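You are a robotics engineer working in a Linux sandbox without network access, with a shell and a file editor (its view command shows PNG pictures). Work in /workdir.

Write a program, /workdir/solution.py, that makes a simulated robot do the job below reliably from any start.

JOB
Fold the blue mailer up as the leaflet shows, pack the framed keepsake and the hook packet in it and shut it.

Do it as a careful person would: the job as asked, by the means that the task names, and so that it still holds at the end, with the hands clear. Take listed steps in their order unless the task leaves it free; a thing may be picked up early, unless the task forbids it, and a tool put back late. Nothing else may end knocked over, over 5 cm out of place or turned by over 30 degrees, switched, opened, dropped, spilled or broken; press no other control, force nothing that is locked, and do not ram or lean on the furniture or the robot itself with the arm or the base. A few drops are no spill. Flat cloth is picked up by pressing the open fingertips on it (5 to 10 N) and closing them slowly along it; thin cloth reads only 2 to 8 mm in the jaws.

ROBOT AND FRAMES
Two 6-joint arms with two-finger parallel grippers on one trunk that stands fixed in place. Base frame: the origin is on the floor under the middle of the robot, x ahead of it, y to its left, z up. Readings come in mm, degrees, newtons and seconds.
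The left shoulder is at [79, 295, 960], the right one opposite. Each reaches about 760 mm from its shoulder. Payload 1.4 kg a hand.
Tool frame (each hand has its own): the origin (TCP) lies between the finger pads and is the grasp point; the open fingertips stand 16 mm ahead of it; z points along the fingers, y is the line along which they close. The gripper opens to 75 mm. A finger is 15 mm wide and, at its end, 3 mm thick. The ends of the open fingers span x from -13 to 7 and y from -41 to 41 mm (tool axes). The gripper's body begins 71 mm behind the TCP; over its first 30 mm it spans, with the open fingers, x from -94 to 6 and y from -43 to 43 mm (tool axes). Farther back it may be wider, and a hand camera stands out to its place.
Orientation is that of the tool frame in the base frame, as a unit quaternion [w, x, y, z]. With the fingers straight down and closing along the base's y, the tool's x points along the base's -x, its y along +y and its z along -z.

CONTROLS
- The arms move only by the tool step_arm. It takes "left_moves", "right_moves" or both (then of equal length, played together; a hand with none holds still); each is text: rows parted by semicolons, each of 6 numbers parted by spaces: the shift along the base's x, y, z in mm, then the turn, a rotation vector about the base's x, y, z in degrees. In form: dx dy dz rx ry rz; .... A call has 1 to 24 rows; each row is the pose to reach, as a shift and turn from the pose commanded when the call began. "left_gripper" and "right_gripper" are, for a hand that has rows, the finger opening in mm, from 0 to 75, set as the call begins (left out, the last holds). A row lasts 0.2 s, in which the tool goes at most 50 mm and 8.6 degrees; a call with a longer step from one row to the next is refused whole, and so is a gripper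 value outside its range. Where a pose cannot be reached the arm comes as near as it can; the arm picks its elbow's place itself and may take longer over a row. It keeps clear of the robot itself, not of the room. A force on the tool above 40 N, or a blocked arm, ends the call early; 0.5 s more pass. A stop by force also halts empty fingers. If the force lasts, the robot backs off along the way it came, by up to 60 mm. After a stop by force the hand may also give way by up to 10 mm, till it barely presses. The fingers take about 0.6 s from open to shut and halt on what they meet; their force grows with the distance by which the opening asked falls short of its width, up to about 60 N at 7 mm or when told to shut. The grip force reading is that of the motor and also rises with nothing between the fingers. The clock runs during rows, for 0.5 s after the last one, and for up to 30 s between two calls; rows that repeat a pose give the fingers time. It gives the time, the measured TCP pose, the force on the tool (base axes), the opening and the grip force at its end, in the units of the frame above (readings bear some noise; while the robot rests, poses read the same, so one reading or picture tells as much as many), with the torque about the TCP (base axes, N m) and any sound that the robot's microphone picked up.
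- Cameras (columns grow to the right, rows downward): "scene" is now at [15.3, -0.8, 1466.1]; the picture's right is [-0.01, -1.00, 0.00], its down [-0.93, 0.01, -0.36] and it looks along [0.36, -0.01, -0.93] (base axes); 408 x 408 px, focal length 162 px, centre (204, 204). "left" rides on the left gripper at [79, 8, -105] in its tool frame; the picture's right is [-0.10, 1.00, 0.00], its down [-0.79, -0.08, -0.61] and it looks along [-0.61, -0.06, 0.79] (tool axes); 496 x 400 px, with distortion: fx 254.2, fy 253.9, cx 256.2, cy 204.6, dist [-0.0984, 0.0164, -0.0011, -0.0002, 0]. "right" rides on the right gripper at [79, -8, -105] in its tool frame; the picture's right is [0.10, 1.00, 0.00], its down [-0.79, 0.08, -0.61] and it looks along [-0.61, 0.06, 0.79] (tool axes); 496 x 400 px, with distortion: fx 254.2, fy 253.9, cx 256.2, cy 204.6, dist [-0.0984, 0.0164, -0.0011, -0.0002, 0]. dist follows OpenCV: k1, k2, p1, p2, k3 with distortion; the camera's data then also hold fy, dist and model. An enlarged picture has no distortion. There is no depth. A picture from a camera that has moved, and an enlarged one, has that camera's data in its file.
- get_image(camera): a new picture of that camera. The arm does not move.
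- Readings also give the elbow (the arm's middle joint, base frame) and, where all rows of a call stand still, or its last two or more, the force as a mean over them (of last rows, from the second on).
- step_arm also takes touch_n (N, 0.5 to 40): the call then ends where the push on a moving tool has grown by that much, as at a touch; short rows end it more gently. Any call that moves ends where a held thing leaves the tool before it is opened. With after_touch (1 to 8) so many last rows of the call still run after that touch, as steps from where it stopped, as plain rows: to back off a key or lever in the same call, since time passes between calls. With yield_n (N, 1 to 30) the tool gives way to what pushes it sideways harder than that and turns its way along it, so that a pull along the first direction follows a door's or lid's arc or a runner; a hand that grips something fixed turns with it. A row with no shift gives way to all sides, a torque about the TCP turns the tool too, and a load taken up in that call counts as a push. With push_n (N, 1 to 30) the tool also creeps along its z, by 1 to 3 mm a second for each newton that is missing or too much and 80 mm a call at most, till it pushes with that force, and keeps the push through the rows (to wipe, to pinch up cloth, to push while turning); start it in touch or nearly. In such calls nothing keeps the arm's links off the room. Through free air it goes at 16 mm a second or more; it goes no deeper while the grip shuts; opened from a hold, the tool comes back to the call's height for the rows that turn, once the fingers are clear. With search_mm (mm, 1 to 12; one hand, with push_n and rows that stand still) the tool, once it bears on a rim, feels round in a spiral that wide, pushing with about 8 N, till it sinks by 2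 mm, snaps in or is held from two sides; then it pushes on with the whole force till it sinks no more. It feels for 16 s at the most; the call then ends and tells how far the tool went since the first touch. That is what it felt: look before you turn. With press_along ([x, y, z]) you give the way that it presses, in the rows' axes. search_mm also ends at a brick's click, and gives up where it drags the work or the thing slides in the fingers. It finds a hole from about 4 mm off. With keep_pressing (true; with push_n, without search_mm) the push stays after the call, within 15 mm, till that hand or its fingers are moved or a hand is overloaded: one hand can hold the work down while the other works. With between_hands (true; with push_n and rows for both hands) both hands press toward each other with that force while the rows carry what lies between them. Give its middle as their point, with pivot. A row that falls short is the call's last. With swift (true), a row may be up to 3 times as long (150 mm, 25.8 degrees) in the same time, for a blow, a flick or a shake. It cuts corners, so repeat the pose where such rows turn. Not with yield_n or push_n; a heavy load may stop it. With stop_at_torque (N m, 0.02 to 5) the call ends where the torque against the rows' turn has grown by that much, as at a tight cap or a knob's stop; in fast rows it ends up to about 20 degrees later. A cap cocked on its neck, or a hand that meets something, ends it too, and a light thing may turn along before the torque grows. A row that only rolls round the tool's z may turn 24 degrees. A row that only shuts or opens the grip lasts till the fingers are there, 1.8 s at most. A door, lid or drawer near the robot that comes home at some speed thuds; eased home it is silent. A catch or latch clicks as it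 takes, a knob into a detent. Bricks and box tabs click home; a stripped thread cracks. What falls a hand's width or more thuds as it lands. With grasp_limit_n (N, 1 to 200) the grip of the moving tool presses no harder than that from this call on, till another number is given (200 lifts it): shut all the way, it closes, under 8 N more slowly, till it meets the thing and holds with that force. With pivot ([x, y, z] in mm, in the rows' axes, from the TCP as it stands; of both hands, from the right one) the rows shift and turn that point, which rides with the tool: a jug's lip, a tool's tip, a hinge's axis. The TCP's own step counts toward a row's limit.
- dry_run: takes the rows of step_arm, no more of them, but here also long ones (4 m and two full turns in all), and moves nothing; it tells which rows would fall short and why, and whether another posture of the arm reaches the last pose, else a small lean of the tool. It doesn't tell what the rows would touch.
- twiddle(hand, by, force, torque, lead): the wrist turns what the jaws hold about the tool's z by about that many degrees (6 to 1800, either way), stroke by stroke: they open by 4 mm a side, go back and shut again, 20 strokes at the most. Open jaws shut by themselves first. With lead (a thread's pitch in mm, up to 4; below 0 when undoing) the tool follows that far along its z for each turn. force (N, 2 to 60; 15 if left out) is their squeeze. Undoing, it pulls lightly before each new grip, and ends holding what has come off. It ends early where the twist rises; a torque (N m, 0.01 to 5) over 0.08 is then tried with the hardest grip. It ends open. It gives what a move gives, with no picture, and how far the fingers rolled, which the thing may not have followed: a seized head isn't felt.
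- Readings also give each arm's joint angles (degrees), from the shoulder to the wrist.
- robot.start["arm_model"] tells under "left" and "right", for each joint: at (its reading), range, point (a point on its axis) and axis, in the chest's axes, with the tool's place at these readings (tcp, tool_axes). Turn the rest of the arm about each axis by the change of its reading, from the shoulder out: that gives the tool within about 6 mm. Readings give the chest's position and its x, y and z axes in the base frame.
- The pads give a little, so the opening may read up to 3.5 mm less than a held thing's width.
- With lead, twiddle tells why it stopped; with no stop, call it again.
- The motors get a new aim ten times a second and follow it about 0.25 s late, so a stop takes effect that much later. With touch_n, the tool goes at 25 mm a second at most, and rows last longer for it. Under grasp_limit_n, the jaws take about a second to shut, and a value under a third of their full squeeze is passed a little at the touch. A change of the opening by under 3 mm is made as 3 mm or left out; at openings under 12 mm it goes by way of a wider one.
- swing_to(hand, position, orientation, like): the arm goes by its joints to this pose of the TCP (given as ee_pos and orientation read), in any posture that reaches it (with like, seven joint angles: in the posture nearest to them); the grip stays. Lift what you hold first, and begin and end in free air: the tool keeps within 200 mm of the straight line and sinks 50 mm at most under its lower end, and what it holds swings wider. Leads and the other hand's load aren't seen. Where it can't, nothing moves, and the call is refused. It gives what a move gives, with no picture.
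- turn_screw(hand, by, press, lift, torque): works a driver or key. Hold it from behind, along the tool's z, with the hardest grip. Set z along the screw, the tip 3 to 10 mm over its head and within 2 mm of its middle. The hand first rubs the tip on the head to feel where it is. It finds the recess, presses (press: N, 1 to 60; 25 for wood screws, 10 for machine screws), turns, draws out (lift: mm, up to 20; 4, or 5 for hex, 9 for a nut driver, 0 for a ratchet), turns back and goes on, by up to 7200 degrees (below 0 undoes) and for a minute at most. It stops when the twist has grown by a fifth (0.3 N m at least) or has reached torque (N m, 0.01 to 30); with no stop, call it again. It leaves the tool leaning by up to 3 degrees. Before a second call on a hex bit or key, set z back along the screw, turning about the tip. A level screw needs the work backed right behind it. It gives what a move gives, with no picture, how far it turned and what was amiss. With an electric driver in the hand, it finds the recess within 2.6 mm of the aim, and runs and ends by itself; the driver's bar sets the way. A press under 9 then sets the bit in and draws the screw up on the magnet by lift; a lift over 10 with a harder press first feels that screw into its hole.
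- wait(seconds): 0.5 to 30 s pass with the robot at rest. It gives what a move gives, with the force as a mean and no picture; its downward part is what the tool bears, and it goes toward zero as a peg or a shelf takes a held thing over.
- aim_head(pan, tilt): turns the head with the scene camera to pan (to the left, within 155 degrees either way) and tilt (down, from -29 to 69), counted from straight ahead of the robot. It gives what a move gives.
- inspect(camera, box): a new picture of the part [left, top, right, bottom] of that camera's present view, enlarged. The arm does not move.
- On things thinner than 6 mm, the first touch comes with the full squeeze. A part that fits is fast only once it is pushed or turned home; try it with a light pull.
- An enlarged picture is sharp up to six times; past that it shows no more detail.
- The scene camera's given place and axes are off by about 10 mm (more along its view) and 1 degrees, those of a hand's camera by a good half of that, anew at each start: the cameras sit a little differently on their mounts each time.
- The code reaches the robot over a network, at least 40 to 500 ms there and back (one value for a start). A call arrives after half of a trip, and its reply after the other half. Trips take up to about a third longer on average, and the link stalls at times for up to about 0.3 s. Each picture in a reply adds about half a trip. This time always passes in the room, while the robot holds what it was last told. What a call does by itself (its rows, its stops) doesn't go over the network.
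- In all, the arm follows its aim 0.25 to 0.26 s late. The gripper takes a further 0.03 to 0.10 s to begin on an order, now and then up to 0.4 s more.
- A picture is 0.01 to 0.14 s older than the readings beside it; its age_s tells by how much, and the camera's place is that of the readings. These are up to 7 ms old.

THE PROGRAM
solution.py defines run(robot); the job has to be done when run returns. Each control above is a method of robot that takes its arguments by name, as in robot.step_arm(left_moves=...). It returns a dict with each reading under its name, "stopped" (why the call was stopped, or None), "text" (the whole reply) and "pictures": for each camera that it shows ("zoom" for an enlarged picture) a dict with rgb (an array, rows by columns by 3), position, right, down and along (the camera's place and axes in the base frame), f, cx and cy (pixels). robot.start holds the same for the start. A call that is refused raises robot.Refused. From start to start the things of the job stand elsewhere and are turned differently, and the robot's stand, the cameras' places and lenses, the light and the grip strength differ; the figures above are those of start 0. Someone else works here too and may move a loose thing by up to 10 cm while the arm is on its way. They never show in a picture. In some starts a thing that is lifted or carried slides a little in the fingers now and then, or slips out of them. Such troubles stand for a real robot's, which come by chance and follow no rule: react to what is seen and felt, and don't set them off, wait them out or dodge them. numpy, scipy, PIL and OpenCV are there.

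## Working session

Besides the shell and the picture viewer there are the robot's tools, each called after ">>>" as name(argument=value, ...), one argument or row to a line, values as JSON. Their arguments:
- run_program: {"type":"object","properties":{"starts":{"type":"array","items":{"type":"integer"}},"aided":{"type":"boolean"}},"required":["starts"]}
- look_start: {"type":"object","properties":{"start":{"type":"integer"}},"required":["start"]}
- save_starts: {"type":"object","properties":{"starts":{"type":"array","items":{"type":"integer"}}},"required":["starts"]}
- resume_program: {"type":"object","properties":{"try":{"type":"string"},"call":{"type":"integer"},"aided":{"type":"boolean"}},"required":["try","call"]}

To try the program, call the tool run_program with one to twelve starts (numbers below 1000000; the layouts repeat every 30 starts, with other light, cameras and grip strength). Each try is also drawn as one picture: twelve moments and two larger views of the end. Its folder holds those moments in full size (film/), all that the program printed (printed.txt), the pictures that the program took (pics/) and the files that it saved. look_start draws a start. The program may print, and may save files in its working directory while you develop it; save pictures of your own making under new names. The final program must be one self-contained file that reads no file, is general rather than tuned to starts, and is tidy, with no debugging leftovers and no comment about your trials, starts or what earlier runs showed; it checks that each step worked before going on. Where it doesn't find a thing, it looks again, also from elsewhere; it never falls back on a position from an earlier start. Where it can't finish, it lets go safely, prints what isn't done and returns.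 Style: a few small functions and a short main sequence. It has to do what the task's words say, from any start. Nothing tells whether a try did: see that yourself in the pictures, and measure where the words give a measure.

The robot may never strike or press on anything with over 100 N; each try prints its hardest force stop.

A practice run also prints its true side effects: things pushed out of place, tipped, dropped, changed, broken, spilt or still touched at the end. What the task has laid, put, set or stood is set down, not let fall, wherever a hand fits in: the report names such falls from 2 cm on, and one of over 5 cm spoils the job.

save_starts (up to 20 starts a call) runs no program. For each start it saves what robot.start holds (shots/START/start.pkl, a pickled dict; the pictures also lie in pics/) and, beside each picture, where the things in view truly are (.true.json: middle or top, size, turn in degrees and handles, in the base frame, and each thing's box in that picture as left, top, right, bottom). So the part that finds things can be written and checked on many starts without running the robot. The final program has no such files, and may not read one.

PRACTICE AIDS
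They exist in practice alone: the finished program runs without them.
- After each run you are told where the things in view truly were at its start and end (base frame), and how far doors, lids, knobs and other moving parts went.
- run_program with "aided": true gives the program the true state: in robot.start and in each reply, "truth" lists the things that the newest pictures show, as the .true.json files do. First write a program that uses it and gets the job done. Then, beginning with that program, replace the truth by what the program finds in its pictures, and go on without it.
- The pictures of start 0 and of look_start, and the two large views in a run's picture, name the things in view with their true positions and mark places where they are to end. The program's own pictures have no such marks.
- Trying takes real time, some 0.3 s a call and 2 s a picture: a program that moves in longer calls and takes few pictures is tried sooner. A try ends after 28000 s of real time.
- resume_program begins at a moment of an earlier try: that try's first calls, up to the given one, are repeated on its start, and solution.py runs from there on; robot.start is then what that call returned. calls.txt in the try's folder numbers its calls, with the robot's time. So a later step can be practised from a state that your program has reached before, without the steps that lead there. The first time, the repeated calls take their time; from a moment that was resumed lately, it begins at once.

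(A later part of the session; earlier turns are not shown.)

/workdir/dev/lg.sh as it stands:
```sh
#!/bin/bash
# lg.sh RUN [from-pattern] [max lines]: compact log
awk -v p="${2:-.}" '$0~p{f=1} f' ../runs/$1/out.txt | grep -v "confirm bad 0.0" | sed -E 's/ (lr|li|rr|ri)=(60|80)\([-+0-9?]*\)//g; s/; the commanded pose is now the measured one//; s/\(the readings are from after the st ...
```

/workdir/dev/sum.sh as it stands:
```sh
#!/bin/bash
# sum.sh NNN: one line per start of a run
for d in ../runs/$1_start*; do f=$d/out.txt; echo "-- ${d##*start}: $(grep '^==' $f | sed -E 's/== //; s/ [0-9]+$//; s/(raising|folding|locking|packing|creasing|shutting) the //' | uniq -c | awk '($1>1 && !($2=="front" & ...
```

>>> run_program(
  starts=[166,154,169,177,156,159,160,161,174,178,179,175],
  aided=true,
)

```text
start 166: the program ran to its end; ended at 1520 s after 692 calls; force stops 0; side effects: none; picture: runs/053_start166/film.png
truly, at the start (base frame, mm): blue mailer middle [424.0, 219.0, 741.0], turned -85.0 degrees; framed keepsake middle [601.0, -134.0, 754.0], turned 19.0 degrees; blue mailer inside top [428.0, 220.0, 743.0], turned -85.0 degrees; hook packet middle [629.0, -235.0, 754.0], turned 10.0 degrees; blue mailer front wall middle [333.0, 212.0, 741.0], turned to 0.0 degrees (shut 90.0, open 0.0); blue mailer right front ear middle [344.0, 85.0, 741.0], turned to -0.0 degrees (shut 90.0, open 0.0); blue mailer left front ear middle [324.0, 339.0, 741.0], turned to -0.0 degrees (shut 90.0, open 0.0); blue mailer right outer wall middle [435.0, 86.0, 741.0], turned to 0.0 degrees (shut 90.0, open 0.0); blue mailer left outer wall middle [413.0, 353.0, 741.0], turned to 0.0 degrees (shut 90.0, open 0.0); blue mailer back wall middle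 [516.0, 227.0, 741.0], turned to -0.0 degrees (shut 90.0, open 0.0); blue mailer right wall top middle [437.0, 52.0, 741.0], turned to 0.0 degrees (shut 90.0, open 0.0); blue mailer left wall top middle [411.0, 387.0, 741.0], turned to 0.0 degrees (shut 90.0, open 0.0); blue mailer right inner wall middle [440.0, 19.0, 741.0], turned to 0.0 degrees (shut 90.0, open 0.0); blue mailer right back ear middle [525.0, 100.0, 741.0], turned to 0.0 degrees (shut 90.0, open 0.0); blue mailer left back ear middle [504.0, 354.0, 741.0], turned to 0.0 degrees (shut 90.0, open 0.0); blue mailer left inner wall middle [408.0, 420.0, 741.0], turned to 0.0 degrees (shut 90.0, open 0.0)
truly, at the end (base frame, mm): blue mailer middle [407.0, 54.0, 741.0], turned -91.0 degrees; blue mailer left wall top middle [409.0, 154.0, 803.0], turned to 80.3 degrees (shut 90.0, open 0.0); blue mailer left outer wall middle [409.0, 158.0, 772.0], turned to 89.6 degrees (shut 90.0, open 0.0); blue mailer left inner wall middle [408.0, 150.0, 774.0], turned to 99.0 degrees (shut 90.0, open 0.0); blue mailer left lid wing middle [409.0, 145.0, 778.0], turned to 92.5 degrees (shut 90.0, open 0.0)
truly, parts that move: blue mailer front wall turns from 90 (shut) to 0 (open) degrees: 0 at the start, 0 to 143.9 on the way, 89.4 at the end; blue mailer right front ear turns from 90 (shut) to 0 (open) degrees: -0 at the start, -20.8 to 143.5 on the way, 89.5 at the end; blue mailer left front ear turns from 90 (shut) to 0 (open) degrees: -0 at the start, -20.8 to 146.2 on the way, 89.5 at the end; blue mailer right outer wall turns from 90 (shut) to 0 (open) degrees: 0 at the start, 0 to 90.4 on the way, 89.6 at the end; blue mailer left outer wall turns from 90 (shut) to 0 (open) degrees: 0 at the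 start, 0 to 90.4 on the way, 89.6 at the end; blue mailer back wall turns from 90 (shut) to 0 (open) degrees: -0 at the start, -0.1 to 144.1 on the way, 90.7 at the end; blue mailer right wall top turns from 90 (shut) to 0 (open) degrees: 0 at the start, 0 to 97.9 on the way, 85.6 at the end; blue mailer left wall top turns from 90 (shut) to 0 (open) degrees: 0 at the start, 0 to 99.4 on the way, 80.3 at the end

start 154: the program ran to its end; ended at 1400 s after 593 calls; force stops 1, the hardest at 40 N; side effects: none; picture: runs/053_start154/film.png
truly, at the start (base frame, mm): blue mailer middle [381.0, 49.0, 741.0], turned -83.0 degrees; framed keepsake middle [427.0, -342.0, 754.0], turned -140.0 degrees; blue mailer inside top [385.0, 49.0, 743.0], turned -83.0 degrees; hook packet middle [366.0, -256.0, 754.0], turned -149.0 degrees; blue mailer right inner wall middle [406.0, -151.0, 741.0], turned to 0.0 degrees (shut 90.0, open 0.0); goods board middle [401.0, -305.0, 743.0], turned -144.0 degrees; blue mailer right wall top middle [402.0, -118.0, 741.0], turned to 0.0 degrees (shut 90.0, open 0.0); blue mailer right front ear middle [307.0, -89.0, 741.0], turned to -0.0 degrees (shut 90.0, open 0.0); blue mailer right outer wall middle [398.0, -84.0, 741.0], turned to 0.0 degrees (shut 90.0, open 0.0); blue mailer left inner wall middle [356.0, 248.0, 741.0], turned to 0.0 degrees (shut 90.0, open 0.0); blue mailer left wall top middle [360.0, 215.0, 741.0], turned to 0.0 degrees (shut 90.0, open 0.0); blue mailer right back ear middle [487.0, -66.0, 741.0], turned to 0.0 degrees (shut 90.0, open 0.0); blue mailer left outer wall middle [364.0, 182.0, 741.0], turned to 0.0 degrees (shut 90.0, open 0.0); blue mailer left front ear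 middle [275.0, 164.0, 741.0], turned to -0.0 degrees (shut 90.0, open 0.0); blue mailer front wall middle [290.0, 37.0, 741.0], turned to 0.0 degrees (shut 90.0, open 0.0); blue mailer left back ear middle [455.0, 186.0, 741.0], turned to 0.0 degrees (shut 90.0, open 0.0)
truly, at the end (base frame, mm): goods board middle [401.0, -305.0, 743.0], turned -144.0 degrees; blue mailer left wall top middle [409.0, 167.0, 803.0], turned to 80.9 degrees (shut 90.0, open 0.0); blue mailer left outer wall middle [409.0, 170.0, 772.0], turned to 89.6 degrees (shut 90.0, open 0.0); blue mailer left inner wall middle [410.0, 163.0, 774.0], turned to 98.4 degrees (shut 90.0, open 0.0); blue mailer left lid wing middle [410.0, 157.0, 778.0], turned to 94.6 degrees (shut 90.0, open 0.0)
truly, parts that move: blue mailer right inner wall turns from 90 (shut) to 0 (open) degrees: 0 at the start, 0 to 111.1 on the way, 99.1 at the end; blue mailer right wall top turns from 90 (shut) to 0 (open) degrees: 0 at the start, 0 to 98.7 on the way, 80.1 at the end; blue mailer right front ear turns from 90 (shut) to 0 (open) degrees: -0 at the start, -27.9 to 145.5 on the way, 89.5 at the end; blue mailer right outer wall turns from 90 (shut) to 0 (open) degrees: 0 at the start, 0 to 90.4 on the way, 89.6 at the end; blue mailer left inner wall turns from 90 (shut) to 0 (open) degrees: 0 at the start, 0 to 108.3 on the way, 98.4 at the end; blue mailer left wall top turns from 90 (shut) to 0 (open) degrees: 0 at the start, 0 to 99.6 on the way, 80.9 at the end; blue mailer right back ear turns from 90 (shut) to 0 (open) degrees: 0 at the start, -17.6 to 145.4 on the way, 89.6 at the end; blue mailer left outer wall turns from 90 (shut) to 0 (open) degrees: 0 at the start, 0 to 90.4 on the way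, 89.6 at the end

start 169: the program ran to its end; ended at 1340 s after 580 calls; force stops 0; side effects: none; picture: runs/053_start169/film.png
truly, at the start (base frame, mm): blue mailer middle [424.0, 221.0, 741.0], turned -102.0 degrees; framed keepsake middle [530.0, -169.0, 754.0], turned -71.0 degrees; blue mailer inside top [427.0, 220.0, 743.0], turned -102.0 degrees; hook packet middle [428.0, -197.0, 754.0], turned -80.0 degrees; blue mailer front wall middle [334.0, 241.0, 741.0], turned to 0.0 degrees (shut 90.0, open 0.0); blue mailer right front ear middle [308.0, 116.0, 741.0], turned to -0.0 degrees (shut 90.0, open 0.0); blue mailer left front ear middle [362.0, 365.0, 741.0], turned to -0.0 degrees (shut 90.0, open 0.0); blue mailer right outer wall middle [395.0, 90.0, 741.0], turned to 0.0 degrees (shut 90.0, open 0.0); blue mailer left outer wall middle [452.0, 352.0, 741.0], turned to 0.0 degrees (shut 90.0, open 0.0); blue mailer right wall top middle [388.0, 57.0, 741.0], turned to 0.0 degrees (shut 90.0, open 0.0); blue mailer back wall middle [514.0, 202.0, 741.0], turned to -0.0 degrees (shut 90.0, open 0.0); blue mailer left wall top middle [459.0, 385.0, 741.0], turned to 0.0 degrees (shut 90.0, open 0.0); blue mailer right inner wall middle [381.0, 25.0, 741.0], turned to 0.0 degrees (shut 90.0, open 0.0); blue mailer right back ear middle [485.0, 77.0, 741.0], turned to 0.0 degrees (shut 90.0, open 0.0); blue mailer left inner wall middle [466.0, 418.0, 741.0], turned to 0.0 degrees (shut 90.0, open 0.0); blue mailer left back ear middle [539.0, 326.0, 741.0], turned to 0.0 degrees (shut 90.0, open 0.0)
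truly, at the end (base frame, mm): blue mailer middle [412.0, 68.0, 741.0], turned -87.0 degrees; blue mailer left wall top middle [408.0, 168.0, 803.0], turned to 80.5 degrees (shut 90.0, open 0.0); blue mailer left outer wall middle [407.0, 172.0, 772.0], turned to 89.6 degrees (shut 90.0, open 0.0); blue mailer left inner wall middle [408.0, 165.0, 774.0], turned to 98.8 degrees (shut 90.0, open 0.0); blue mailer left lid wing middle [408.0, 160.0, 778.0], turned to 90.8 degrees (shut 90.0, open 0.0); goods board middle [486.0, -181.0, 743.0], turned -75.0 degrees
truly, parts that move: blue mailer front wall turns from 90 (shut) to 0 (open) degrees: 0 at the start, 0 to 145.3 on the way, 89.4 at the end; blue mailer right front ear turns from 90 (shut) to 0 (open) degrees: -0 at the start, -24.9 to 145.8 on the way, 89.5 at the end; blue mailer left front ear turns from 90 (shut) to 0 (open) degrees: -0 at the start, -24.9 to 149.1 on the way, 89.5 at the end; blue mailer right outer wall turns from 90 (shut) to 0 (open) degrees: 0 at the start, 0 to 90.4 on the way, 89.6 at the end; blue mailer left outer wall turns from 90 (shut) to 0 (open) degrees: 0 at the start, 0 to 90.4 on the way, 89.6 at the end; blue mailer right wall top turns from 90 (shut) to 0 (open) degrees: 0 at the start, 0 to 98.9 on the way, 80.8 at the end; blue mailer back wall turns from 90 (shut) to 0 (open) degrees: -0 at the start, -0 to 143.6 on the way, 90.7 at the end; blue mailer left wall top turns from 90 (shut) to 0 (open) degrees: 0 at the start, 0 to 99.4 on the way, 80.5 at the end

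start 177: the program ran to its end; ended at 1391 s after 572 calls; force stops 0; side effects: none; picture: runs/053_start177/film.png
truly, at the start (base frame, mm): blue mailer middle [363.0, 114.0, 741.0], turned -93.0 degrees; framed keepsake middle [374.0, -257.0, 754.0], turned -57.0 degrees; blue mailer inside top [367.0, 113.0, 743.0], turned -93.0 degrees; hook packet middle [282.0, -308.0, 754.0], turned -66.0 degrees; blue mailer left inner wall middle [373.0, 314.0, 741.0], turned to 0.0 degrees (shut 90.0, open 0.0); blue mailer left wall top middle [372.0, 281.0, 741.0], turned to 0.0 degrees (shut 90.0, open 0.0); blue mailer right inner wall middle [353.0, -87.0, 741.0], turned to 0.0 degrees (shut 90.0, open 0.0); goods board middle [335.0, -279.0, 743.0], turned -61.0 degrees; blue mailer right wall top middle [355.0, -54.0, 741.0], turned to 0.0 degrees (shut 90.0, open 0.0); blue mailer left outer wall middle [370.0, 247.0, 741.0], turned to 0.0 degrees (shut 90.0, open 0.0); blue mailer right front ear middle [266.0, -9.0, 741.0], turned to -0.0 degrees (shut 90.0, open 0.0); blue mailer right outer wall middle [357.0, -20.0, 741.0], turned to 0.0 degrees (shut 90.0, open 0.0); blue mailer left front ear middle [279.0, 245.0, 741.0], turned to -0.0 degrees (shut 90.0, open 0.0); blue mailer left back ear middle [460.0, 236.0, 741.0], turned to 0.0 degrees (shut 90.0, open 0.0); blue mailer right back ear middle [447.0, -18.0, 741.0], turned to 0.0 degrees (shut 90.0, open 0.0); blue mailer left lid wing middle [552.0, 219.0, 741.0], turned to 0.0 degrees (shut 90.0, open 0.0)
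truly, at the end (base frame, mm): blue mailer middle [420.0, 55.0, 741.0], turned -93.0 degrees; goods board middle [335.0, -279.0, 743.0], turned -61.0 degrees; blue mailer left wall top middle [426.0, 155.0, 803.0], turned to 80.6 degrees (shut 90.0, open 0.0); blue mailer left outer wall middle [426.0, 158.0, 772.0], turned to 89.6 degrees (shut 90.0, open 0.0); blue mailer left inner wall middle [426.0, 151.0, 774.0], turned to 98.6 degrees (shut 90.0, open 0.0); blue mailer left lid wing middle [426.0, 147.0, 778.0], turned to 90.3 degrees (shut 90.0, open 0.0)
truly, parts that move: blue mailer left inner wall turns from 90 (shut) to 0 (open) degrees: 0 at the start, 0 to 107.2 on the way, 98.6 at the end; blue mailer left wall top turns from 90 (shut) to 0 (open) degrees: 0 at the start, 0 to 99.7 on the way, 80.6 at the end; blue mailer right inner wall turns from 90 (shut) to 0 (open) degrees: 0 at the start, 0 to 109.8 on the way, 97.3 at the end; blue mailer right wall top turns from 90 (shut) to 0 (open) degrees: 0 at the start, 0 to 98.2 on the way, 82 at the end; blue mailer left outer wall turns from 90 (shut) to 0 (open) degrees: 0 at the start, 0 to 90.4 on the way, 89.6 at the end; blue mailer right front ear turns from 90 (shut) to 0 (open) degrees: -0 at the start, -19.7 to 144.5 on the way, 89.5 at the end; blue mailer right outer wall turns from 90 (shut) to 0 (open) degrees: 0 at the start, 0 to 90.4 on the way, 89.6 at the end; blue mailer left front ear turns from 90 (shut) to 0 (open) degrees: -0 at the start, -19.7 to 147.5 on the way, 89.5 at the end

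start 156: the program ran to its end; ended at 1547 s after 599 calls; force stops 0; side effects: none; picture: runs/053_start156/film.png
truly, at the start (base frame, mm): blue mailer middle [372.0, 51.0, 741.0], turned -91.0 degrees; framed keepsake middle [372.0, -333.0, 754.0], turned 138.0 degrees; blue mailer inside top [376.0, 51.0, 743.0], turned -91.0 degrees; hook packet middle [447.0, -260.0, 754.0], turned 129.0 degrees; blue mailer front wall middle [280.0, 52.0, 741.0], turned to 0.0 degrees (shut 90.0, open 0.0); blue mailer right front ear middle [280.0, -75.0, 741.0], turned to -0.0 degrees (shut 90.0, open 0.0); blue mailer left front ear middle [283.0, 179.0, 741.0], turned to -0.0 degrees (shut 90.0, open 0.0); blue mailer right outer wall middle [370.0, -83.0, 741.0], turned to 0.0 degrees (shut 90.0, open 0.0); blue mailer right inner wall middle [369.0, -150.0, 741.0], turned to 0.0 degrees (shut 90.0, open 0.0); goods board middle [404.0, -302.0, 743.0], turned 134.0 degrees; blue mailer right wall top middle [370.0, -117.0, 741.0], turned to 0.0 degrees (shut 90.0, open 0.0); blue mailer left outer wall middle [373.0, 185.0, 741.0], turned to 0.0 degrees (shut 90.0, open 0.0); blue mailer back wall middle [464.0, 50.0, 741.0], turned to -0.0 degrees (shut 90.0, open 0.0); blue mailer left wall top middle [374.0, 219.0, 741.0], turned to 0.0 degrees (shut 90.0, open 0.0); blue mailer right back ear middle [461.0, -78.0, 741.0], turned to 0.0 degrees (shut 90.0, open 0.0); blue mailer left back ear middle [464.0, 177.0, 741.0], turned to 0.0 degrees (shut 90.0, open 0.0)
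truly, at the end (base frame, mm): goods board middle [404.0, -302.0, 743.0], turned 134.0 degrees; blue mailer left wall top middle [407.0, 155.0, 803.0], turned to 80.6 degrees (shut 90.0, open 0.0); blue mailer left outer wall middle [407.0, 158.0, 772.0], turned to 89.6 degrees (shut 90.0, open 0.0); blue mailer left inner wall middle [406.0, 151.0, 774.0], turned to 98.7 degrees (shut 90.0, open 0.0); blue mailer left lid wing middle [407.0, 147.0, 778.0], turned to 89.0 degrees (shut 90.0, open 0.0)
truly, parts that move: blue mailer front wall turns from 90 (shut) to 0 (open) degrees: 0 at the start, 0 to 144 on the way, 89.4 at the end; blue mailer right front ear turns from 90 (shut) to 0 (open) degrees: -0 at the start, -21.1 to 145.8 on the way, 89.5 at the end; blue mailer left front ear turns from 90 (shut) to 0 (open) degrees: -0 at the start, -21.1 to 147.9 on the way, 89.5 at the end; blue mailer right outer wall turns from 90 (shut) to 0 (open) degrees: 0 at the start, 0 to 90.4 on the way, 89.6 at the end; blue mailer right inner wall turns from 90 (shut) to 0 (open) degrees: 0 at the start, 0 to 110.4 on the way, 96 at the end; blue mailer right wall top turns from 90 (shut) to 0 (open) degrees: 0 at the start, 0 to 98.4 on the way, 83.3 at the end; blue mailer left outer wall turns from 90 (shut) to 0 (open) degrees: 0 at the start, 0 to 90.4 on the way, 89.6 at the end; blue mailer back wall turns from 90 (shut) to 0 (open) degrees: -0 at the start, -0.7 to 144.2 on the way, 90.7 at the end

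start 159: the program ran to its end; ended at 1393 s after 630 calls; force stops 1, the hardest at 40 N; side effects: none; picture: runs/053_start159/film.png
truly, at the start (base frame, mm): blue mailer middle [445.0, 162.0, 741.0], turned -114.0 degrees; framed keepsake middle [543.0, -333.0, 754.0], turned -158.0 degrees; blue mailer inside top [448.0, 160.0, 743.0], turned -114.0 degrees; hook packet middle [510.0, -233.0, 754.0], turned -167.0 degrees; blue mailer right front ear middle [310.0, 83.0, 741.0], turned to -0.0 degrees (shut 90.0, open 0.0); blue mailer front wall middle [361.0, 199.0, 741.0], turned to 0.0 degrees (shut 90.0, open 0.0); blue mailer right outer wall middle [390.0, 40.0, 741.0], turned to 0.0 degrees (shut 90.0, open 0.0); blue mailer right wall top middle [376.0, 9.0, 741.0], turned to 0.0 degrees (shut 90.0, open 0.0); blue mailer right inner wall middle [363.0, -22.0, 741.0], turned to 0.0 degrees (shut 90.0, open 0.0); blue mailer right back ear middle [476.0, 9.0, 741.0], turned to 0.0 degrees (shut 90.0, open 0.0); blue mailer back wall middle [529.0, 124.0, 741.0], turned to -0.0 degrees (shut 90.0, open 0.0); blue mailer left front ear middle [414.0, 315.0, 741.0], turned to -0.0 degrees (shut 90.0, open 0.0); blue mailer left outer wall middle [499.0, 284.0, 741.0], turned to 0.0 degrees (shut 90.0, open 0.0); blue mailer left wall top middle [513.0, 315.0, 741.0], turned to 0.0 degrees (shut 90.0, open 0.0); blue mailer right lid wing middle [566.0, -18.0, 741.0], turned to 0.0 degrees (shut 90.0, open 0.0); blue mailer lid middle [611.0, 88.0, 741.0], turned to -0.0 degrees (shut 90.0, open 0.0)
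truly, at the end (base frame, mm): goods board middle [529.0, -290.0, 743.0], turned -162.0 degrees; blue mailer left wall top middle [403.0, 154.0, 803.0], turned to 80.4 degrees (shut 90.0, open 0.0); blue mailer left outer wall middle [403.0, 157.0, 772.0], turned to 89.6 degrees (shut 90.0, open 0.0); blue mailer left inner wall middle [403.0, 150.0, 774.0], turned to 98.8 degrees (shut 90.0, open 0.0); blue mailer left lid wing middle [404.0, 146.0, 778.0], turned to 89.0 degrees (shut 90.0, open 0.0)
truly, parts that move: blue mailer right front ear turns from 90 (shut) to 0 (open) degrees: -0 at the start, -25 to 144 on the way, 89.5 at the end; blue mailer front wall turns from 90 (shut) to 0 (open) degrees: 0 at the start, 0 to 145.4 on the way, 89.4 at the end; blue mailer right outer wall turns from 90 (shut) to 0 (open) degrees: 0 at the start, 0 to 90.4 on the way, 89.6 at the end; blue mailer right wall top turns from 90 (shut) to 0 (open) degrees: 0 at the start, 0 to 98.1 on the way, 80.2 at the end; blue mailer right inner wall turns from 90 (shut) to 0 (open) degrees: 0 at the start, 0 to 111.3 on the way, 99.1 at the end; blue mailer right back ear turns from 90 (shut) to 0 (open) degrees: 0 at the start, -17.2 to 149.4 on the way, 89.6 at the end; blue mailer back wall turns from 90 (shut) to 0 (open) degrees: -0 at the start, -0.3 to 144.2 on the way, 90.7 at the end; blue mailer left front ear turns from 90 (shut) to 0 (open) degrees: -0 at the start, -25 to 148.9 on the way, 89.5 at the end

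start 160: the program ran to its end; ended at 1544 s after 592 calls; force stops 3, the hardest at 40 N; side effects: none; picture: runs/053_start160/film.png
truly, at the start (base frame, mm): blue mailer middle [389.0, 60.0, 741.0], turned -93.0 degrees; framed keepsake middle [585.0, -194.0, 754.0], turned -82.0 degrees; blue mailer inside top [393.0, 60.0, 743.0], turned -93.0 degrees; hook packet middle [480.0, -201.0, 754.0], turned -91.0 degrees; blue mailer front wall middle [298.0, 66.0, 741.0], turned to 0.0 degrees (shut 90.0, open 0.0); blue mailer left front ear middle [306.0, 193.0, 741.0], turned to -0.0 degrees (shut 90.0, open 0.0); blue mailer left outer wall middle [397.0, 194.0, 741.0], turned to 0.0 degrees (shut 90.0, open 0.0); blue mailer left wall top middle [399.0, 228.0, 741.0], turned to 0.0 degrees (shut 90.0, open 0.0); blue mailer right front ear middle [291.0, -62.0, 741.0], turned to -0.0 degrees (shut 90.0, open 0.0); blue mailer back wall middle [481.0, 55.0, 741.0], turned to -0.0 degrees (shut 90.0, open 0.0); blue mailer left inner wall middle [401.0, 261.0, 741.0], turned to 0.0 degrees (shut 90.0, open 0.0); blue mailer right outer wall middle [381.0, -74.0, 741.0], turned to 0.0 degrees (shut 90.0, open 0.0); blue mailer left back ear middle [487.0, 182.0, 741.0], turned to 0.0 degrees (shut 90.0, open 0.0); blue mailer right wall top middle [379.0, -107.0, 741.0], turned to 0.0 degrees (shut 90.0, open 0.0); blue mailer right back ear middle [472.0, -72.0, 741.0], turned to 0.0 degrees (shut 90.0, open 0.0); blue mailer right inner wall middle [377.0, -141.0, 741.0], turned to 0.0 degrees (shut 90.0, open 0.0)
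truly, at the end (base frame, mm): blue mailer middle [398.0, 70.0, 741.0], turned -93.0 degrees; blue mailer left wall top middle [403.0, 171.0, 803.0], turned to 80.8 degrees (shut 90.0, open 0.0); blue mailer left outer wall middle [403.0, 174.0, 772.0], turned to 89.6 degrees (shut 90.0, open 0.0); blue mailer left inner wall middle [402.0, 167.0, 774.0], turned to 98.5 degrees (shut 90.0, open 0.0); blue mailer left lid wing middle [403.0, 162.0, 778.0], turned to 91.4 degrees (shut 90.0, open 0.0); goods board middle [541.0, -197.0, 743.0], turned -87.0 degrees
truly, parts that move: blue mailer front wall turns from 90 (shut) to 0 (open) degrees: 0 at the start, 0 to 146.9 on the way, 89.4 at the end; blue mailer left front ear turns from 90 (shut) to 0 (open) degrees: -0 at the start, -27.9 to 146.7 on the way, 89.5 at the end; blue mailer left outer wall turns from 90 (shut) to 0 (open) degrees: 0 at the start, 0 to 90.4 on the way, 89.6 at the end; blue mailer left wall top turns from 90 (shut) to 0 (open) degrees: 0 at the start, 0 to 99.4 on the way, 80.8 at the end; blue mailer right front ear turns from 90 (shut) to 0 (open) degrees: -0 at the start, -27.9 to 144.2 on the way, 89.5 at the end; blue mailer back wall turns from 90 (shut) to 0 (open) degrees: -0 at the start, -0.5 to 144 on the way, 90.7 at the end; blue mailer left inner wall turns from 90 (shut) to 0 (open) degrees: 0 at the start, 0 to 108.3 on the way, 98.5 at the end; blue mailer right outer wall turns from 90 (shut) to 0 (open) degrees: 0 at the start, 0 to 90.4 on the way, 89.6 at the end

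start 161: the program ran to its end; ended at 1527 s after 652 calls; force stops 0; side effects: none; picture: runs/053_start161/film.png
truly, at the start (base frame, mm): blue mailer middle [321.0, 7.0, 741.0], turned -100.0 degrees; framed keepsake middle [424.0, -310.0, 754.0], turned -73.0 degrees; blue mailer inside top [324.0, 6.0, 743.0], turned -100.0 degrees; hook packet middle [322.0, -334.0, 754.0], turned -82.0 degrees; blue mailer front wall middle [230.0, 23.0, 741.0], turned to 0.0 degrees (shut 90.0, open 0.0); blue mailer right front ear middle [209.0, -103.0, 741.0], turned to -0.0 degrees (shut 90.0, open 0.0); blue mailer left front ear middle [253.0, 148.0, 741.0], turned to -0.0 degrees (shut 90.0, open 0.0); blue mailer right outer wall middle [298.0, -125.0, 741.0], turned to 0.0 degrees (shut 90.0, open 0.0); blue mailer back wall middle [411.0, -9.0, 741.0], turned to -0.0 degrees (shut 90.0, open 0.0); blue mailer left outer wall middle [344.0, 139.0, 741.0], turned to 0.0 degrees (shut 90.0, open 0.0); blue mailer right inner wall middle [286.0, -191.0, 741.0], turned to 0.0 degrees (shut 90.0, open 0.0); blue mailer right wall top middle [292.0, -158.0, 741.0], turned to 0.0 degrees (shut 90.0, open 0.0); goods board middle [381.0, -320.0, 743.0], turned -77.0 degrees; blue mailer left wall top middle [349.0, 173.0, 741.0], turned to 0.0 degrees (shut 90.0, open 0.0); blue mailer right back ear middle [388.0, -134.0, 741.0], turned to 0.0 degrees (shut 90.0, open 0.0); blue mailer left back ear middle [432.0, 117.0, 741.0], turned to 0.0 degrees (shut 90.0, open 0.0)
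truly, at the end (base frame, mm): goods board middle [381.0, -320.0, 743.0], turned -77.0 degrees; blue mailer left wall top middle [386.0, 164.0, 803.0], turned to 80.5 degrees (shut 90.0, open 0.0); blue mailer left outer wall middle [386.0, 168.0, 772.0], turned to 89.6 degrees (shut 90.0, open 0.0); blue mailer left inner wall middle [386.0, 161.0, 774.0], turned to 98.7 degrees (shut 90.0, open 0.0); blue mailer left lid wing middle [387.0, 157.0, 778.0], turned to 89.0 degrees (shut 90.0, open 0.0)
truly, parts that move: blue mailer front wall turns from 90 (shut) to 0 (open) degrees: 0 at the start, 0 to 145.4 on the way, 89.4 at the end; blue mailer right front ear turns from 90 (shut) to 0 (open) degrees: -0 at the start, -25.1 to 145.8 on the way, 89.5 at the end; blue mailer left front ear turns from 90 (shut) to 0 (open) degrees: -0 at the start, -25.1 to 144.3 on the way, 89.5 at the end; blue mailer right outer wall turns from 90 (shut) to 0 (open) degrees: 0 at the start, 0 to 90.4 on the way, 89.6 at the end; blue mailer back wall turns from 90 (shut) to 0 (open) degrees: -0 at the start, -1.6 to 144.4 on the way, 90.7 at the end; blue mailer left outer wall turns from 90 (shut) to 0 (open) degrees: 0 at the start, 0 to 90.4 on the way, 89.6 at the end; blue mailer right inner wall turns from 90 (shut) to 0 (open) degrees: 0 at the start, 0 to 110.6 on the way, 98.1 at the end; blue mailer right wall top turns from 90 (shut) to 0 (open) degrees: 0 at the start, 0 to 98.8 on the way, 81.2 at the end

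start 174: the program ran to its end; ended at 1143 s after 508 calls; force stops 0; side effects: none; picture: runs/053_start174/film.png
truly, at the start (base frame, mm): blue mailer middle [342.0, 151.0, 741.0], turned -90.0 degrees; framed keepsake middle [283.0, -235.0, 754.0], turned 120.0 degrees; blue mailer inside top [346.0, 151.0, 743.0], turned -90.0 degrees; hook packet middle [377.0, -189.0, 754.0], turned 111.0 degrees; blue mailer right inner wall middle [343.0, -50.0, 741.0], turned to 0.0 degrees (shut 90.0, open 0.0); blue mailer right wall top middle [343.0, -17.0, 741.0], turned to 0.0 degrees (shut 90.0, open 0.0); goods board middle [323.0, -215.0, 743.0], turned 116.0 degrees; blue mailer right outer wall middle [343.0, 17.0, 741.0], turned to 0.0 degrees (shut 90.0, open 0.0); blue mailer right front ear middle [252.0, 23.0, 741.0], turned to -0.0 degrees (shut 90.0, open 0.0); blue mailer front wall middle [250.0, 151.0, 741.0], turned to 0.0 degrees (shut 90.0, open 0.0); blue mailer right back ear middle [433.0, 25.0, 741.0], turned to 0.0 degrees (shut 90.0, open 0.0); blue mailer left front ear middle [250.0, 278.0, 741.0], turned to -0.0 degrees (shut 90.0, open 0.0); blue mailer left outer wall middle [340.0, 285.0, 741.0], turned to 0.0 degrees (shut 90.0, open 0.0); blue mailer back wall middle [434.0, 152.0, 741.0], turned to -0.0 degrees (shut 90.0, open 0.0); blue mailer left wall top middle [340.0, 319.0, 741.0], turned to 0.0 degrees (shut 90.0, open 0.0); blue mailer left back ear middle [431.0, 279.0, 741.0], turned to 0.0 degrees (shut 90.0, open 0.0)
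truly, at the end (base frame, mm): blue mailer middle [404.0, 88.0, 741.0], turned -91.0 degrees; framed keepsake middle [283.0, -235.0, 754.0], turned 120.0 degrees; blue mailer inside top [408.0, 88.0, 743.0], turned -91.0 degrees; hook packet middle [377.0, -189.0, 754.0], turned 111.0 degrees; goods board middle [323.0, -215.0, 743.0], turned 116.0 degrees; blue mailer left wall top middle [405.0, 188.0, 803.0], turned to 80.1 degrees (shut 90.0, open 0.0); blue mailer left lid wing middle [468.0, 202.0, 864.0], turned to 0.8 degrees (shut 90.0, open 0.0); blue mailer left outer wall middle [405.0, 191.0, 772.0], turned to 89.6 degrees (shut 90.0, open 0.0); blue mailer left inner wall middle [405.0, 184.0, 774.0], turned to 99.1 degrees (shut 90.0, open 0.0); blue mailer left back ear middle [440.0, 188.0, 771.0], turned to 89.5 degrees (shut 90.0, open 0.0); blue mailer front wall middle [342.0, 88.0, 772.0], turned to 89.3 degrees (shut 90.0, open 0.0); blue mailer tuck flap middle [468.0, 87.0, 949.0], turned to -0.0 degrees (shut 90.0, open 0.0)
truly, parts that move: blue mailer right inner wall turns from 90 (shut) to 0 (open) degrees: 0 at the start, 0 to 110.3 on the way, 97.5 at the end; blue mailer right wall top turns from 90 (shut) to 0 (open) degrees: 0 at the start, 0 to 98 on the way, 81.8 at the end; blue mailer right outer wall turns from 90 (shut) to 0 (open) degrees: 0 at the start, 0 to 90.4 on the way, 89.6 at the end; blue mailer right front ear turns from 90 (shut) to 0 (open) degrees: -0 at the start, -18.9 to 145.3 on the way, 89.5 at the end; blue mailer front wall turns from 90 (shut) to 0 (open) degrees: 0 at the start, 0 to 143.2 on the way, 89.3 at the end; blue mailer right back ear turns from 90 (shut) to 0 (open) degrees: 0 at the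 start, -16.9 to 147.7 on the way, 89.5 at the end; blue mailer left front ear turns from 90 (shut) to 0 (open) degrees: -0 at the start, -18.9 to 147.6 on the way, 89.5 at the end; blue mailer left outer wall turns from 90 (shut) to 0 (open) degrees: 0 at the start, 0 to 90.4 on the way, 89.6 at the end

start 178: the program ran to its end; ended at 1556 s after 656 calls; force stops 0; side effects: none; picture: runs/053_start178/film.png
truly, at the start (base frame, mm): blue mailer middle [421.0, 211.0, 741.0], turned -67.0 degrees; framed keepsake middle [492.0, -180.0, 754.0], turned -29.0 degrees; blue mailer inside top [425.0, 213.0, 743.0], turned -67.0 degrees; hook packet middle [435.0, -268.0, 754.0], turned -38.0 degrees; blue mailer front wall middle [337.0, 175.0, 741.0], turned to 0.0 degrees (shut 90.0, open 0.0); blue mailer left front ear middle [287.0, 292.0, 741.0], turned to -0.0 degrees (shut 90.0, open 0.0); blue mailer right front ear middle [388.0, 58.0, 741.0], turned to -0.0 degrees (shut 90.0, open 0.0); blue mailer left outer wall middle [368.0, 334.0, 741.0], turned to 0.0 degrees (shut 90.0, open 0.0); blue mailer right outer wall middle [474.0, 88.0, 741.0], turned to 0.0 degrees (shut 90.0, open 0.0); blue mailer back wall middle [506.0, 248.0, 741.0], turned to -0.0 degrees (shut 90.0, open 0.0); blue mailer left wall top middle [355.0, 365.0, 741.0], turned to 0.0 degrees (shut 90.0, open 0.0); blue mailer right wall top middle [488.0, 57.0, 741.0], turned to 0.0 degrees (shut 90.0, open 0.0); blue mailer left back ear middle [454.0, 364.0, 741.0], turned to 0.0 degrees (shut 90.0, open 0.0); blue mailer left inner wall middle [341.0, 396.0, 741.0], turned to 0.0 degrees (shut 90.0, open 0.0); blue mailer right back ear middle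 [555.0, 130.0, 741.0], turned to 0.0 degrees (shut 90.0, open 0.0); blue mailer right inner wall middle [501.0, 26.0, 741.0], turned to 0.0 degrees (shut 90.0, open 0.0)
truly, at the end (base frame, mm): blue mailer middle [409.0, 68.0, 741.0], turned -87.0 degrees; blue mailer left wall top middle [403.0, 168.0, 803.0], turned to 80.6 degrees (shut 90.0, open 0.0); blue mailer left outer wall middle [403.0, 172.0, 772.0], turned to 89.6 degrees (shut 90.0, open 0.0); blue mailer left inner wall middle [403.0, 165.0, 774.0], turned to 98.7 degrees (shut 90.0, open 0.0); blue mailer left lid wing middle [404.0, 160.0, 778.0], turned to 91.4 degrees (shut 90.0, open 0.0); goods board middle [468.0, -217.0, 743.0], turned -33.0 degrees
truly, parts that move: blue mailer front wall turns from 90 (shut) to 0 (open) degrees: 0 at the start, 0 to 144.8 on the way, 89.4 at the end; blue mailer left front ear turns from 90 (shut) to 0 (open) degrees: -0 at the start, -23.6 to 149.7 on the way, 89.5 at the end; blue mailer right front ear turns from 90 (shut) to 0 (open) degrees: -0 at the start, -23.6 to 146.5 on the way, 89.5 at the end; blue mailer left outer wall turns from 90 (shut) to 0 (open) degrees: 0 at the start, 0 to 90.4 on the way, 89.6 at the end; blue mailer right outer wall turns from 90 (shut) to 0 (open) degrees: 0 at the start, 0 to 90.4 on the way, 89.6 at the end; blue mailer back wall turns from 90 (shut) to 0 (open) degrees: -0 at the start, -0.1 to 143.8 on the way, 90.7 at the end; blue mailer left wall top turns from 90 (shut) to 0 (open) degrees: 0 at the start, 0 to 99.4 on the way, 80.6 at the end; blue mailer right wall top turns from 90 (shut) to 0 (open) degrees: 0 at the start, 0 to 98.7 on the way, 80.7 at the end

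start 179: the program ran to its end; ended at 1366 s after 594 calls; force stops 0; side effects: none; picture: runs/053_start179/film.png
truly, at the start (base frame, mm): blue mailer middle [438.0, 134.0, 741.0], turned -64.0 degrees; framed keepsake middle [507.0, -260.0, 754.0], turned -33.0 degrees; blue mailer inside top [442.0, 135.0, 743.0], turned -64.0 degrees; hook packet middle [443.0, -344.0, 754.0], turned -42.0 degrees; blue mailer front wall middle [356.0, 93.0, 741.0], turned to 0.0 degrees (shut 90.0, open 0.0); blue mailer left front ear middle [301.0, 208.0, 741.0], turned to -0.0 degrees (shut 90.0, open 0.0); blue mailer left outer wall middle [379.0, 254.0, 741.0], turned to 0.0 degrees (shut 90.0, open 0.0); blue mailer left wall top middle [365.0, 285.0, 741.0], turned to 0.0 degrees (shut 90.0, open 0.0); blue mailer right front ear middle [412.0, -21.0, 741.0], turned to -0.0 degrees (shut 90.0, open 0.0); blue mailer left inner wall middle [350.0, 314.0, 741.0], turned to 0.0 degrees (shut 90.0, open 0.0); blue mailer right outer wall middle [497.0, 13.0, 741.0], turned to 0.0 degrees (shut 90.0, open 0.0); blue mailer back wall middle [521.0, 174.0, 741.0], turned to -0.0 degrees (shut 90.0, open 0.0); blue mailer left back ear middle [464.0, 288.0, 741.0], turned to 0.0 degrees (shut 90.0, open 0.0); blue mailer right wall top middle [512.0, -17.0, 741.0], turned to 0.0 degrees (shut 90.0, open 0.0); goods board middle [480.0, -296.0, 743.0], turned -37.0 degrees; blue mailer right inner wall middle [526.0, -47.0, 741.0], turned to 0.0 degrees (shut 90.0, open 0.0)
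truly, at the end (base frame, mm): blue mailer middle [388.0, 80.0, 741.0], turned -85.0 degrees; goods board middle [480.0, -296.0, 743.0], turned -37.0 degrees; blue mailer left wall top middle [380.0, 180.0, 803.0], turned to 80.9 degrees (shut 90.0, open 0.0); blue mailer left outer wall middle [380.0, 184.0, 772.0], turned to 89.6 degrees (shut 90.0, open 0.0); blue mailer left inner wall middle [380.0, 177.0, 774.0], turned to 98.3 degrees (shut 90.0, open 0.0); blue mailer left lid wing middle [381.0, 171.0, 778.0], turned to 92.3 degrees (shut 90.0, open 0.0)
truly, parts that move: blue mailer front wall turns from 90 (shut) to 0 (open) degrees: 0 at the start, 0 to 147 on the way, 89.4 at the end; blue mailer left front ear turns from 90 (shut) to 0 (open) degrees: -0 at the start, -28 to 148.2 on the way, 89.5 at the end; blue mailer left outer wall turns from 90 (shut) to 0 (open) degrees: 0 at the start, 0 to 90.4 on the way, 89.6 at the end; blue mailer left wall top turns from 90 (shut) to 0 (open) degrees: 0 at the start, 0 to 99.1 on the way, 80.9 at the end; blue mailer right front ear turns from 90 (shut) to 0 (open) degrees: -0 at the start, -28 to 145.1 on the way, 89.5 at the end; blue mailer left inner wall turns from 90 (shut) to 0 (open) degrees: 0 at the start, 0 to 110.7 on the way, 98.3 at the end; blue mailer right outer wall turns from 90 (shut) to 0 (open) degrees: 0 at the start, 0 to 90.5 on the way, 89.6 at the end; blue mailer back wall turns from 90 (shut) to 0 (open) degrees: -0 at the start, -0 to 144.4 on the way, 90.7 at the end

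start 175: the program ran to its end; ended at 1472 s after 637 calls; force stops 0; side effects: none; picture: runs/053_start175/film.png
truly, at the start (base frame, mm): blue mailer middle [447.0, 157.0, 741.0], turned -83.0 degrees; framed keepsake middle [424.0, -161.0, 754.0], turned 90.0 degrees; blue mailer inside top [451.0, 157.0, 743.0], turned -83.0 degrees; hook packet middle [529.0, -169.0, 754.0], turned 81.0 degrees; blue mailer front wall middle [356.0, 146.0, 741.0], turned to 0.0 degrees (shut 90.0, open 0.0); blue mailer left front ear middle [341.0, 272.0, 741.0], turned to -0.0 degrees (shut 90.0, open 0.0); blue mailer right front ear middle [372.0, 19.0, 741.0], turned to -0.0 degrees (shut 90.0, open 0.0); blue mailer left outer wall middle [430.0, 290.0, 741.0], turned to 0.0 degrees (shut 90.0, open 0.0); blue mailer left wall top middle [426.0, 323.0, 741.0], turned to 0.0 degrees (shut 90.0, open 0.0); blue mailer right outer wall middle [463.0, 24.0, 741.0], turned to 0.0 degrees (shut 90.0, open 0.0); blue mailer left inner wall middle [422.0, 356.0, 741.0], turned to 0.0 degrees (shut 90.0, open 0.0); blue mailer back wall middle [538.0, 168.0, 741.0], turned to -0.0 degrees (shut 90.0, open 0.0); blue mailer right wall top middle [467.0, -10.0, 741.0], turned to 0.0 degrees (shut 90.0, open 0.0); blue mailer left back ear middle [521.0, 294.0, 741.0], turned to 0.0 degrees (shut 90.0, open 0.0); blue mailer right inner wall middle [471.0, -43.0, 741.0], turned to 0.0 degrees (shut 90.0, open 0.0); blue mailer right back ear middle [552.0, 41.0, 741.0], turned to 0.0 degrees (shut 90.0, open 0.0)
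truly, at the end (base frame, mm): blue mailer middle [405.0, 95.0, 741.0], turned -91.0 degrees; blue mailer left wall top middle [407.0, 195.0, 803.0], turned to 80.3 degrees (shut 90.0, open 0.0); blue mailer left outer wall middle [407.0, 198.0, 772.0], turned to 89.6 degrees (shut 90.0, open 0.0); blue mailer left inner wall middle [407.0, 191.0, 774.0], turned to 98.9 degrees (shut 90.0, open 0.0); blue mailer left lid wing middle [407.0, 185.0, 778.0], turned to 93.5 degrees (shut 90.0, open 0.0); blue mailer front wall middle [344.0, 95.0, 772.0], turned to 89.3 degrees (shut 90.0, open 0.0); blue mailer tuck flap middle [347.0, 95.0, 771.0], turned to 88.2 degrees (shut 90.0, open 0.0); goods board middle [469.0, -164.0, 743.0], turned 86.0 degrees; blue mailer lid middle [406.0, 95.0, 800.0], turned to 91.3 degrees (shut 90.0, open 0.0)
truly, parts that move: blue mailer front wall turns from 90 (shut) to 0 (open) degrees: 0 at the start, 0 to 143.9 on the way, 89.3 at the end; blue mailer left front ear turns from 90 (shut) to 0 (open) degrees: -0 at the start, -21 to 150.9 on the way, 89.5 at the end; blue mailer right front ear turns from 90 (shut) to 0 (open) degrees: -0 at the start, -21 to 144.3 on the way, 89.5 at the end; blue mailer left outer wall turns from 90 (shut) to 0 (open) degrees: 0 at the start, 0 to 90.4 on the way, 89.6 at the end; blue mailer left wall top turns from 90 (shut) to 0 (open) degrees: 0 at the start, 0 to 99.6 on the way, 80.3 at the end; blue mailer right outer wall turns from 90 (shut) to 0 (open) degrees: 0 at the start, 0 to 90.4 on the way, 89.6 at the end; blue mailer left inner wall turns from 90 (shut) to 0 (open) degrees: 0 at the start, 0 to 110.9 on the way, 98.9 at the end; blue mailer back wall turns from 90 (shut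) to 0 (open) degrees: -0 at the start, -0 to 143.9 on the way, 90.7 at the end
```

```bash
cd /workdir/dev; ./sum.sh 053; ./lg.sh 053_start174 'packing' 60 170; grep -h STOP ../runs/053*/out.txt | cut -c1-200
```

```text
-- 154:  3 front wall; 2 left wing in;    L=90
-- 156:  4 front wall; 2 right wing in;    L=92
-- 159:  3 front wall;    L=92
-- 160:  4 front wall;    L=90
-- 161:  2 back wall;    L=90
-- 166:  3 front wall; 5 goods;  framed keepsake is no longer where it was;framed keepsake is no longer where it was;  L=93
-- 169:  2 right wing in;    L=91
-- 174:  9 goods;  framed keepsake is no longer where it was;framed keepsake is no longer where it was;framed keepsake is no longer where it was;framed keepsake is no longer where it was;framed keepsake is no longer where it was;framed keepsake is no longer where it was;framed keepsake is no longer where it was;framed keepsake is no longer where it was;framed keepsake is no longer where it was;The job is not done; it failed at: packing the goods; 
-- 175:    L=92
-- 177:  3 front wall;    L=93
-- 178:  3 front wall; 2 right wing in;    L=93
-- 179:  2 right wall;    L=93
== packing the goods 345
#346 head keepsake [283.8 -228.9 32.3] z746 true [283.0, -235.0, 754.0] 30
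#347 head keepsake [284. -229.9 31.9] z746 true [283.0, -235.0, 754.0] 30
#348 head packet [378.1 -182.5 113.5] z746 true [377.0, -189.0, 754.0] 111
#349 head packet [377.4 -182.2 113.] z746 true [377.0, -189.0, 754.0] 111
 NOTE 352 right hand out of reach, approached as far as the arm can: row 7 (row 7: the arm would meet the robot's body; short by 6.0 mm and 1.0 degrees)
#355 hand keepsake [281.4 -231.3 32.] z746 true [283.0, -235.0, 754.0] 30
 NOTE 356 right hand out of reach, approached as far as the arm can: row 1 (row 1: the arm would meet the robot's body; short by 9.0 mm and 1.0 degrees)
Trying again: the framed keepsake is no longer where it was
#363 look bad 0.004 at [397 94 1] moved [-0. 0.1 0.] err [3.3 0.8 -0.2] | L=0(-1?)
== packing the goods 363
#364 head keepsake [284.2 -228.9 31.5] z746 true [283.0, -235.0, 754.0] 30
#365 head keepsake [284.1 -229.8 31.7] z746 true [283.0, -235.0, 754.0] 30
#366 head packet [377.8 -182.3 112.9] z746 true [377.0, -189.0, 754.0] 111
#367 head packet [377.4 -182.2 113.1] z746 true [377.0, -189.0, 754.0] 111
 NOTE 370 right hand out of reach, approached as far as the arm can: row 7 (row 7: the arm would meet the robot's body; short by 5.0 mm and 1.0 degrees)
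#373 hand keepsake [281.5 -231.5 32.1] z746 true [283.0, -235.0, 754.0] 30
 NOTE 374 right hand out of reach, approached as far as the arm can: row 1 (row 1: the arm would meet the robot's body; short by 8.0 mm and 1.0 degrees)
Trying again: the framed keepsake is no longer where it was
#381 look bad 0.003 at [397 94 1] moved [-0. -0. -0.] err [3.2 0.8 -0.2] | L=0(-1?)
== packing the goods 381
#382 head keepsake [284. -228.6 32.1] z746 true [283.0, -235.0, 754.0] 30
#383 head keepsake [284.1 -229.8 32.] z746 true [283.0, -235.0, 754.0] 30
#384 head packet [377.7 -182.4 113.1] z746 true [377.0, -189.0, 754.0] 111
#385 head packet [377.4 -182.2 112.8] z746 true [377.0, -189.0, 754.0] 111
 NOTE 388 right hand out of reach, approached as far as the arm can: row 6 (row 6: the arm would meet the robot's body; short by 4.0 mm and 0.0 degrees)
#391 hand keepsake [281.2 -231.5 32.] z746 true [283.0, -235.0, 754.0] 30
 NOTE 392 right hand out of reach, approached as far as the arm can: row 1 (row 1: the arm would meet the robot's body; short by 9.0 mm and 1.0 degrees)
Trying again: the framed keepsake is no longer where it was
#399 look bad 0.003 at [397 94 1] moved [0. 0. -0.] err [3.2 0.8 -0.2] | L=0(-1?)
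== packing the goods 399
#400 head keepsake [284. -228.7 32.5] z746 true [283.0, -235.0, 754.0] 30
#401 head keepsake [284.2 -229.9 31.8] z746 true [283.0, -235.0, 754.0] 30
#402 head packet [377.8 -182.3 112.9] z746 true [377.0, -189.0, 754.0] 111
#403 head packet [377.3 -182.1 113.1] z746 true [377.0, -189.0, 754.0] 111
 NOTE 406 right hand out of reach, approached as far as the arm can: row 7 (row 7: the arm would meet the robot's body; short by 5.0 mm and 1.0 degrees)
#409 hand keepsake [281.5 -231.8 31.9] z746 true [283.0, -235.0, 754.0] 30
 NOTE 410 right hand out of reach, approached as far as the arm can: row 1 (row 1: the arm would meet the robot's body; short by 9.0 mm and 1.0 degrees)
 NOTE 413 right hand out of reach, approached as far as the arm can: row 1 (row 1: the arm would meet the robot's body; short by 3.0 mm and 2.0 degrees)
Trying again: the framed keepsake is no longer where it was
#418 look bad 0.004 at [397 95 1] moved [0. 0. 0.] err [3.2 0.8 -0.2] | L=0(-1?)
== packing the goods 418
#419 head keepsake [283.9 -229. 32.] z746 true [283.0, -235.0, 754.0] 30
#420 head keepsake [284. -229.8 31.9] z746 true [283.0, -235.0, 754.0] 30
#421 head packet [377.7 -182.5 112.9] z746 true [377.0, -189.0, 754.0] 111
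#422 head packet [377.3 -182.2 112.9] z746 true [377.0, -189.0, 754.0] 111
 NOTE 425 right hand out of reach, approached as far as the arm can: row 7 (row 7: the arm would meet the robot's body; short by 5.0 mm and 1.0 degrees)
#428 hand keepsake [281.7 -231.9 31.4] z746 true [283.0, -235.0, 754.0] 30
 NOTE 429 right hand out of reach, approached as far as the arm can: row 1 (row 1: the arm would meet the robot's body; short by 9.0 mm and 1.0 degrees)
#436 look bad 0.003 at [397 94 1] moved [-0. -0. 0.] err [3.2 0.8 -0.2] | L=0(-1?)
== packing the goods 436
#437 head keepsake [284.1 -228.5 32.2] z746 true [283.0, -235.0, 754.0] 30
#438 head keepsake [283.6 -230.2 31.7] z746 true [283.0, -235.0, 754.0] 30
#439 head packet [377.9 -182.4 112.8] z746 true [377.0, -189.0, 754.0] 111
#440 head packet [377.3 -182.2 112.8] z746 true [377.0, -189.0, 754.0] 111
 NOTE 443 right hand out of reach, approached as far as the arm can: row 7 (row 7: the arm would meet the robot's body; short by 4.0 mm and 1.0 degrees)
#446 hand keepsake [281.5 -231.7 31.9] z746 true [283.0, -235.0, 754.0] 30
 NOTE 447 right hand out of reach, approached as far as the arm can: row 1 (row 1: the arm would meet the robot's body; short by 7.0 mm and 1.0 degrees)
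#454 look bad 0.003 at [397 94 1] moved [0.1 -0. -0.] err [3.3 0.8 -0.2] | L=0(-1?)
== packing the goods 454
   STOP 84 stopped in row 5 (left hand): the force on the tool passed its limit at 40 N (the readings are from after the stop); the commanded pose is now the measured one
   STOP 334 stopped in row 3 (left hand): the held thing left the tool; the commanded pose is now the measured one
   STOP 300 stopped in row 3 (right hand): the held thing left the tool; the commanded pose is now the measured one
   STOP 338 stopped in row 3 (left hand): the held thing left the tool; the commanded pose is now the measured one
   STOP 367 stopped in row 3 (left hand): the force on the tool passed its limit at 40 N (the readings are from after the stop); the commanded pose is now the measured one
   STOP 540 stopped in row 3 (left hand): the held thing left the tool; the commanded pose is now the measured one
   STOP 596 stopped in row 3 (left hand): the held thing left the tool; the commanded pose is now the measured one
   STOP 601 stopped in row 3 (left hand): the held thing left the tool; the commanded pose is now the measured one
   STOP 84 stopped in row 4 (left hand): the force on the tool passed its limit at 40 N (the readings are from after the stop); the commanded pose is now the measured one
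   STOP 109 stopped in row 7 (left hand): the force on the tool passed its limit at 40 N (the readings are from after the stop); the commanded pose is now the measured one
   STOP 318 stopped in row 4 (right hand): the held thing left the tool; the commanded pose is now the measured one
   STOP 329 stopped in row 5 (right hand): the force on the tool passed its limit at 40 N (the readings are from after the stop); the commanded pose is now the measured one
   STOP 375 stopped in row 3 (left hand): the held thing left the tool; the commanded pose is now the measured one
   STOP 420 stopped in row 4 (left hand): the held thing left the tool; the commanded pose is now the measured one
   STOP 619 stopped in row 2 (left hand): the held thing left the tool; the commanded pose is now the measured one
   STOP 624 stopped in row 3 (left hand): the held thing left the tool; the commanded pose is now the measured one
   STOP 654 stopped in row 2 (left hand): the held thing left the tool; the commanded pose is now the measured one
   STOP 659 stopped in row 3 (left hand): the held thing left the tool; the commanded pose is now the measured one
   STOP 665 stopped in row 7 (left hand): the held thing left the tool; the commanded pose is now the measured one
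   STOP 551 stopped in row 7 (left hand): the held thing left the tool; the commanded pose is now the measured one
   STOP 340 stopped in row 5 (right hand): the held thing left the tool; the commanded pose is now the measured one
   STOP 398 stopped in row 3 (left hand): the held thing left the tool; the commanded pose is now the measured one
   STOP 604 stopped in row 4 (left hand): the held thing left the tool; the commanded pose is now the measured one
   STOP 609 stopped in row 2 (left hand): the held thing left the tool; the commanded pose is now the measured one
   STOP 362 stopped in row 6 (right hand): the held thing left the tool; the commanded pose is now the measured one
   STOP 627 stopped in row 3 (left hand): the held thing left the tool; the commanded pose is now the measured one
```

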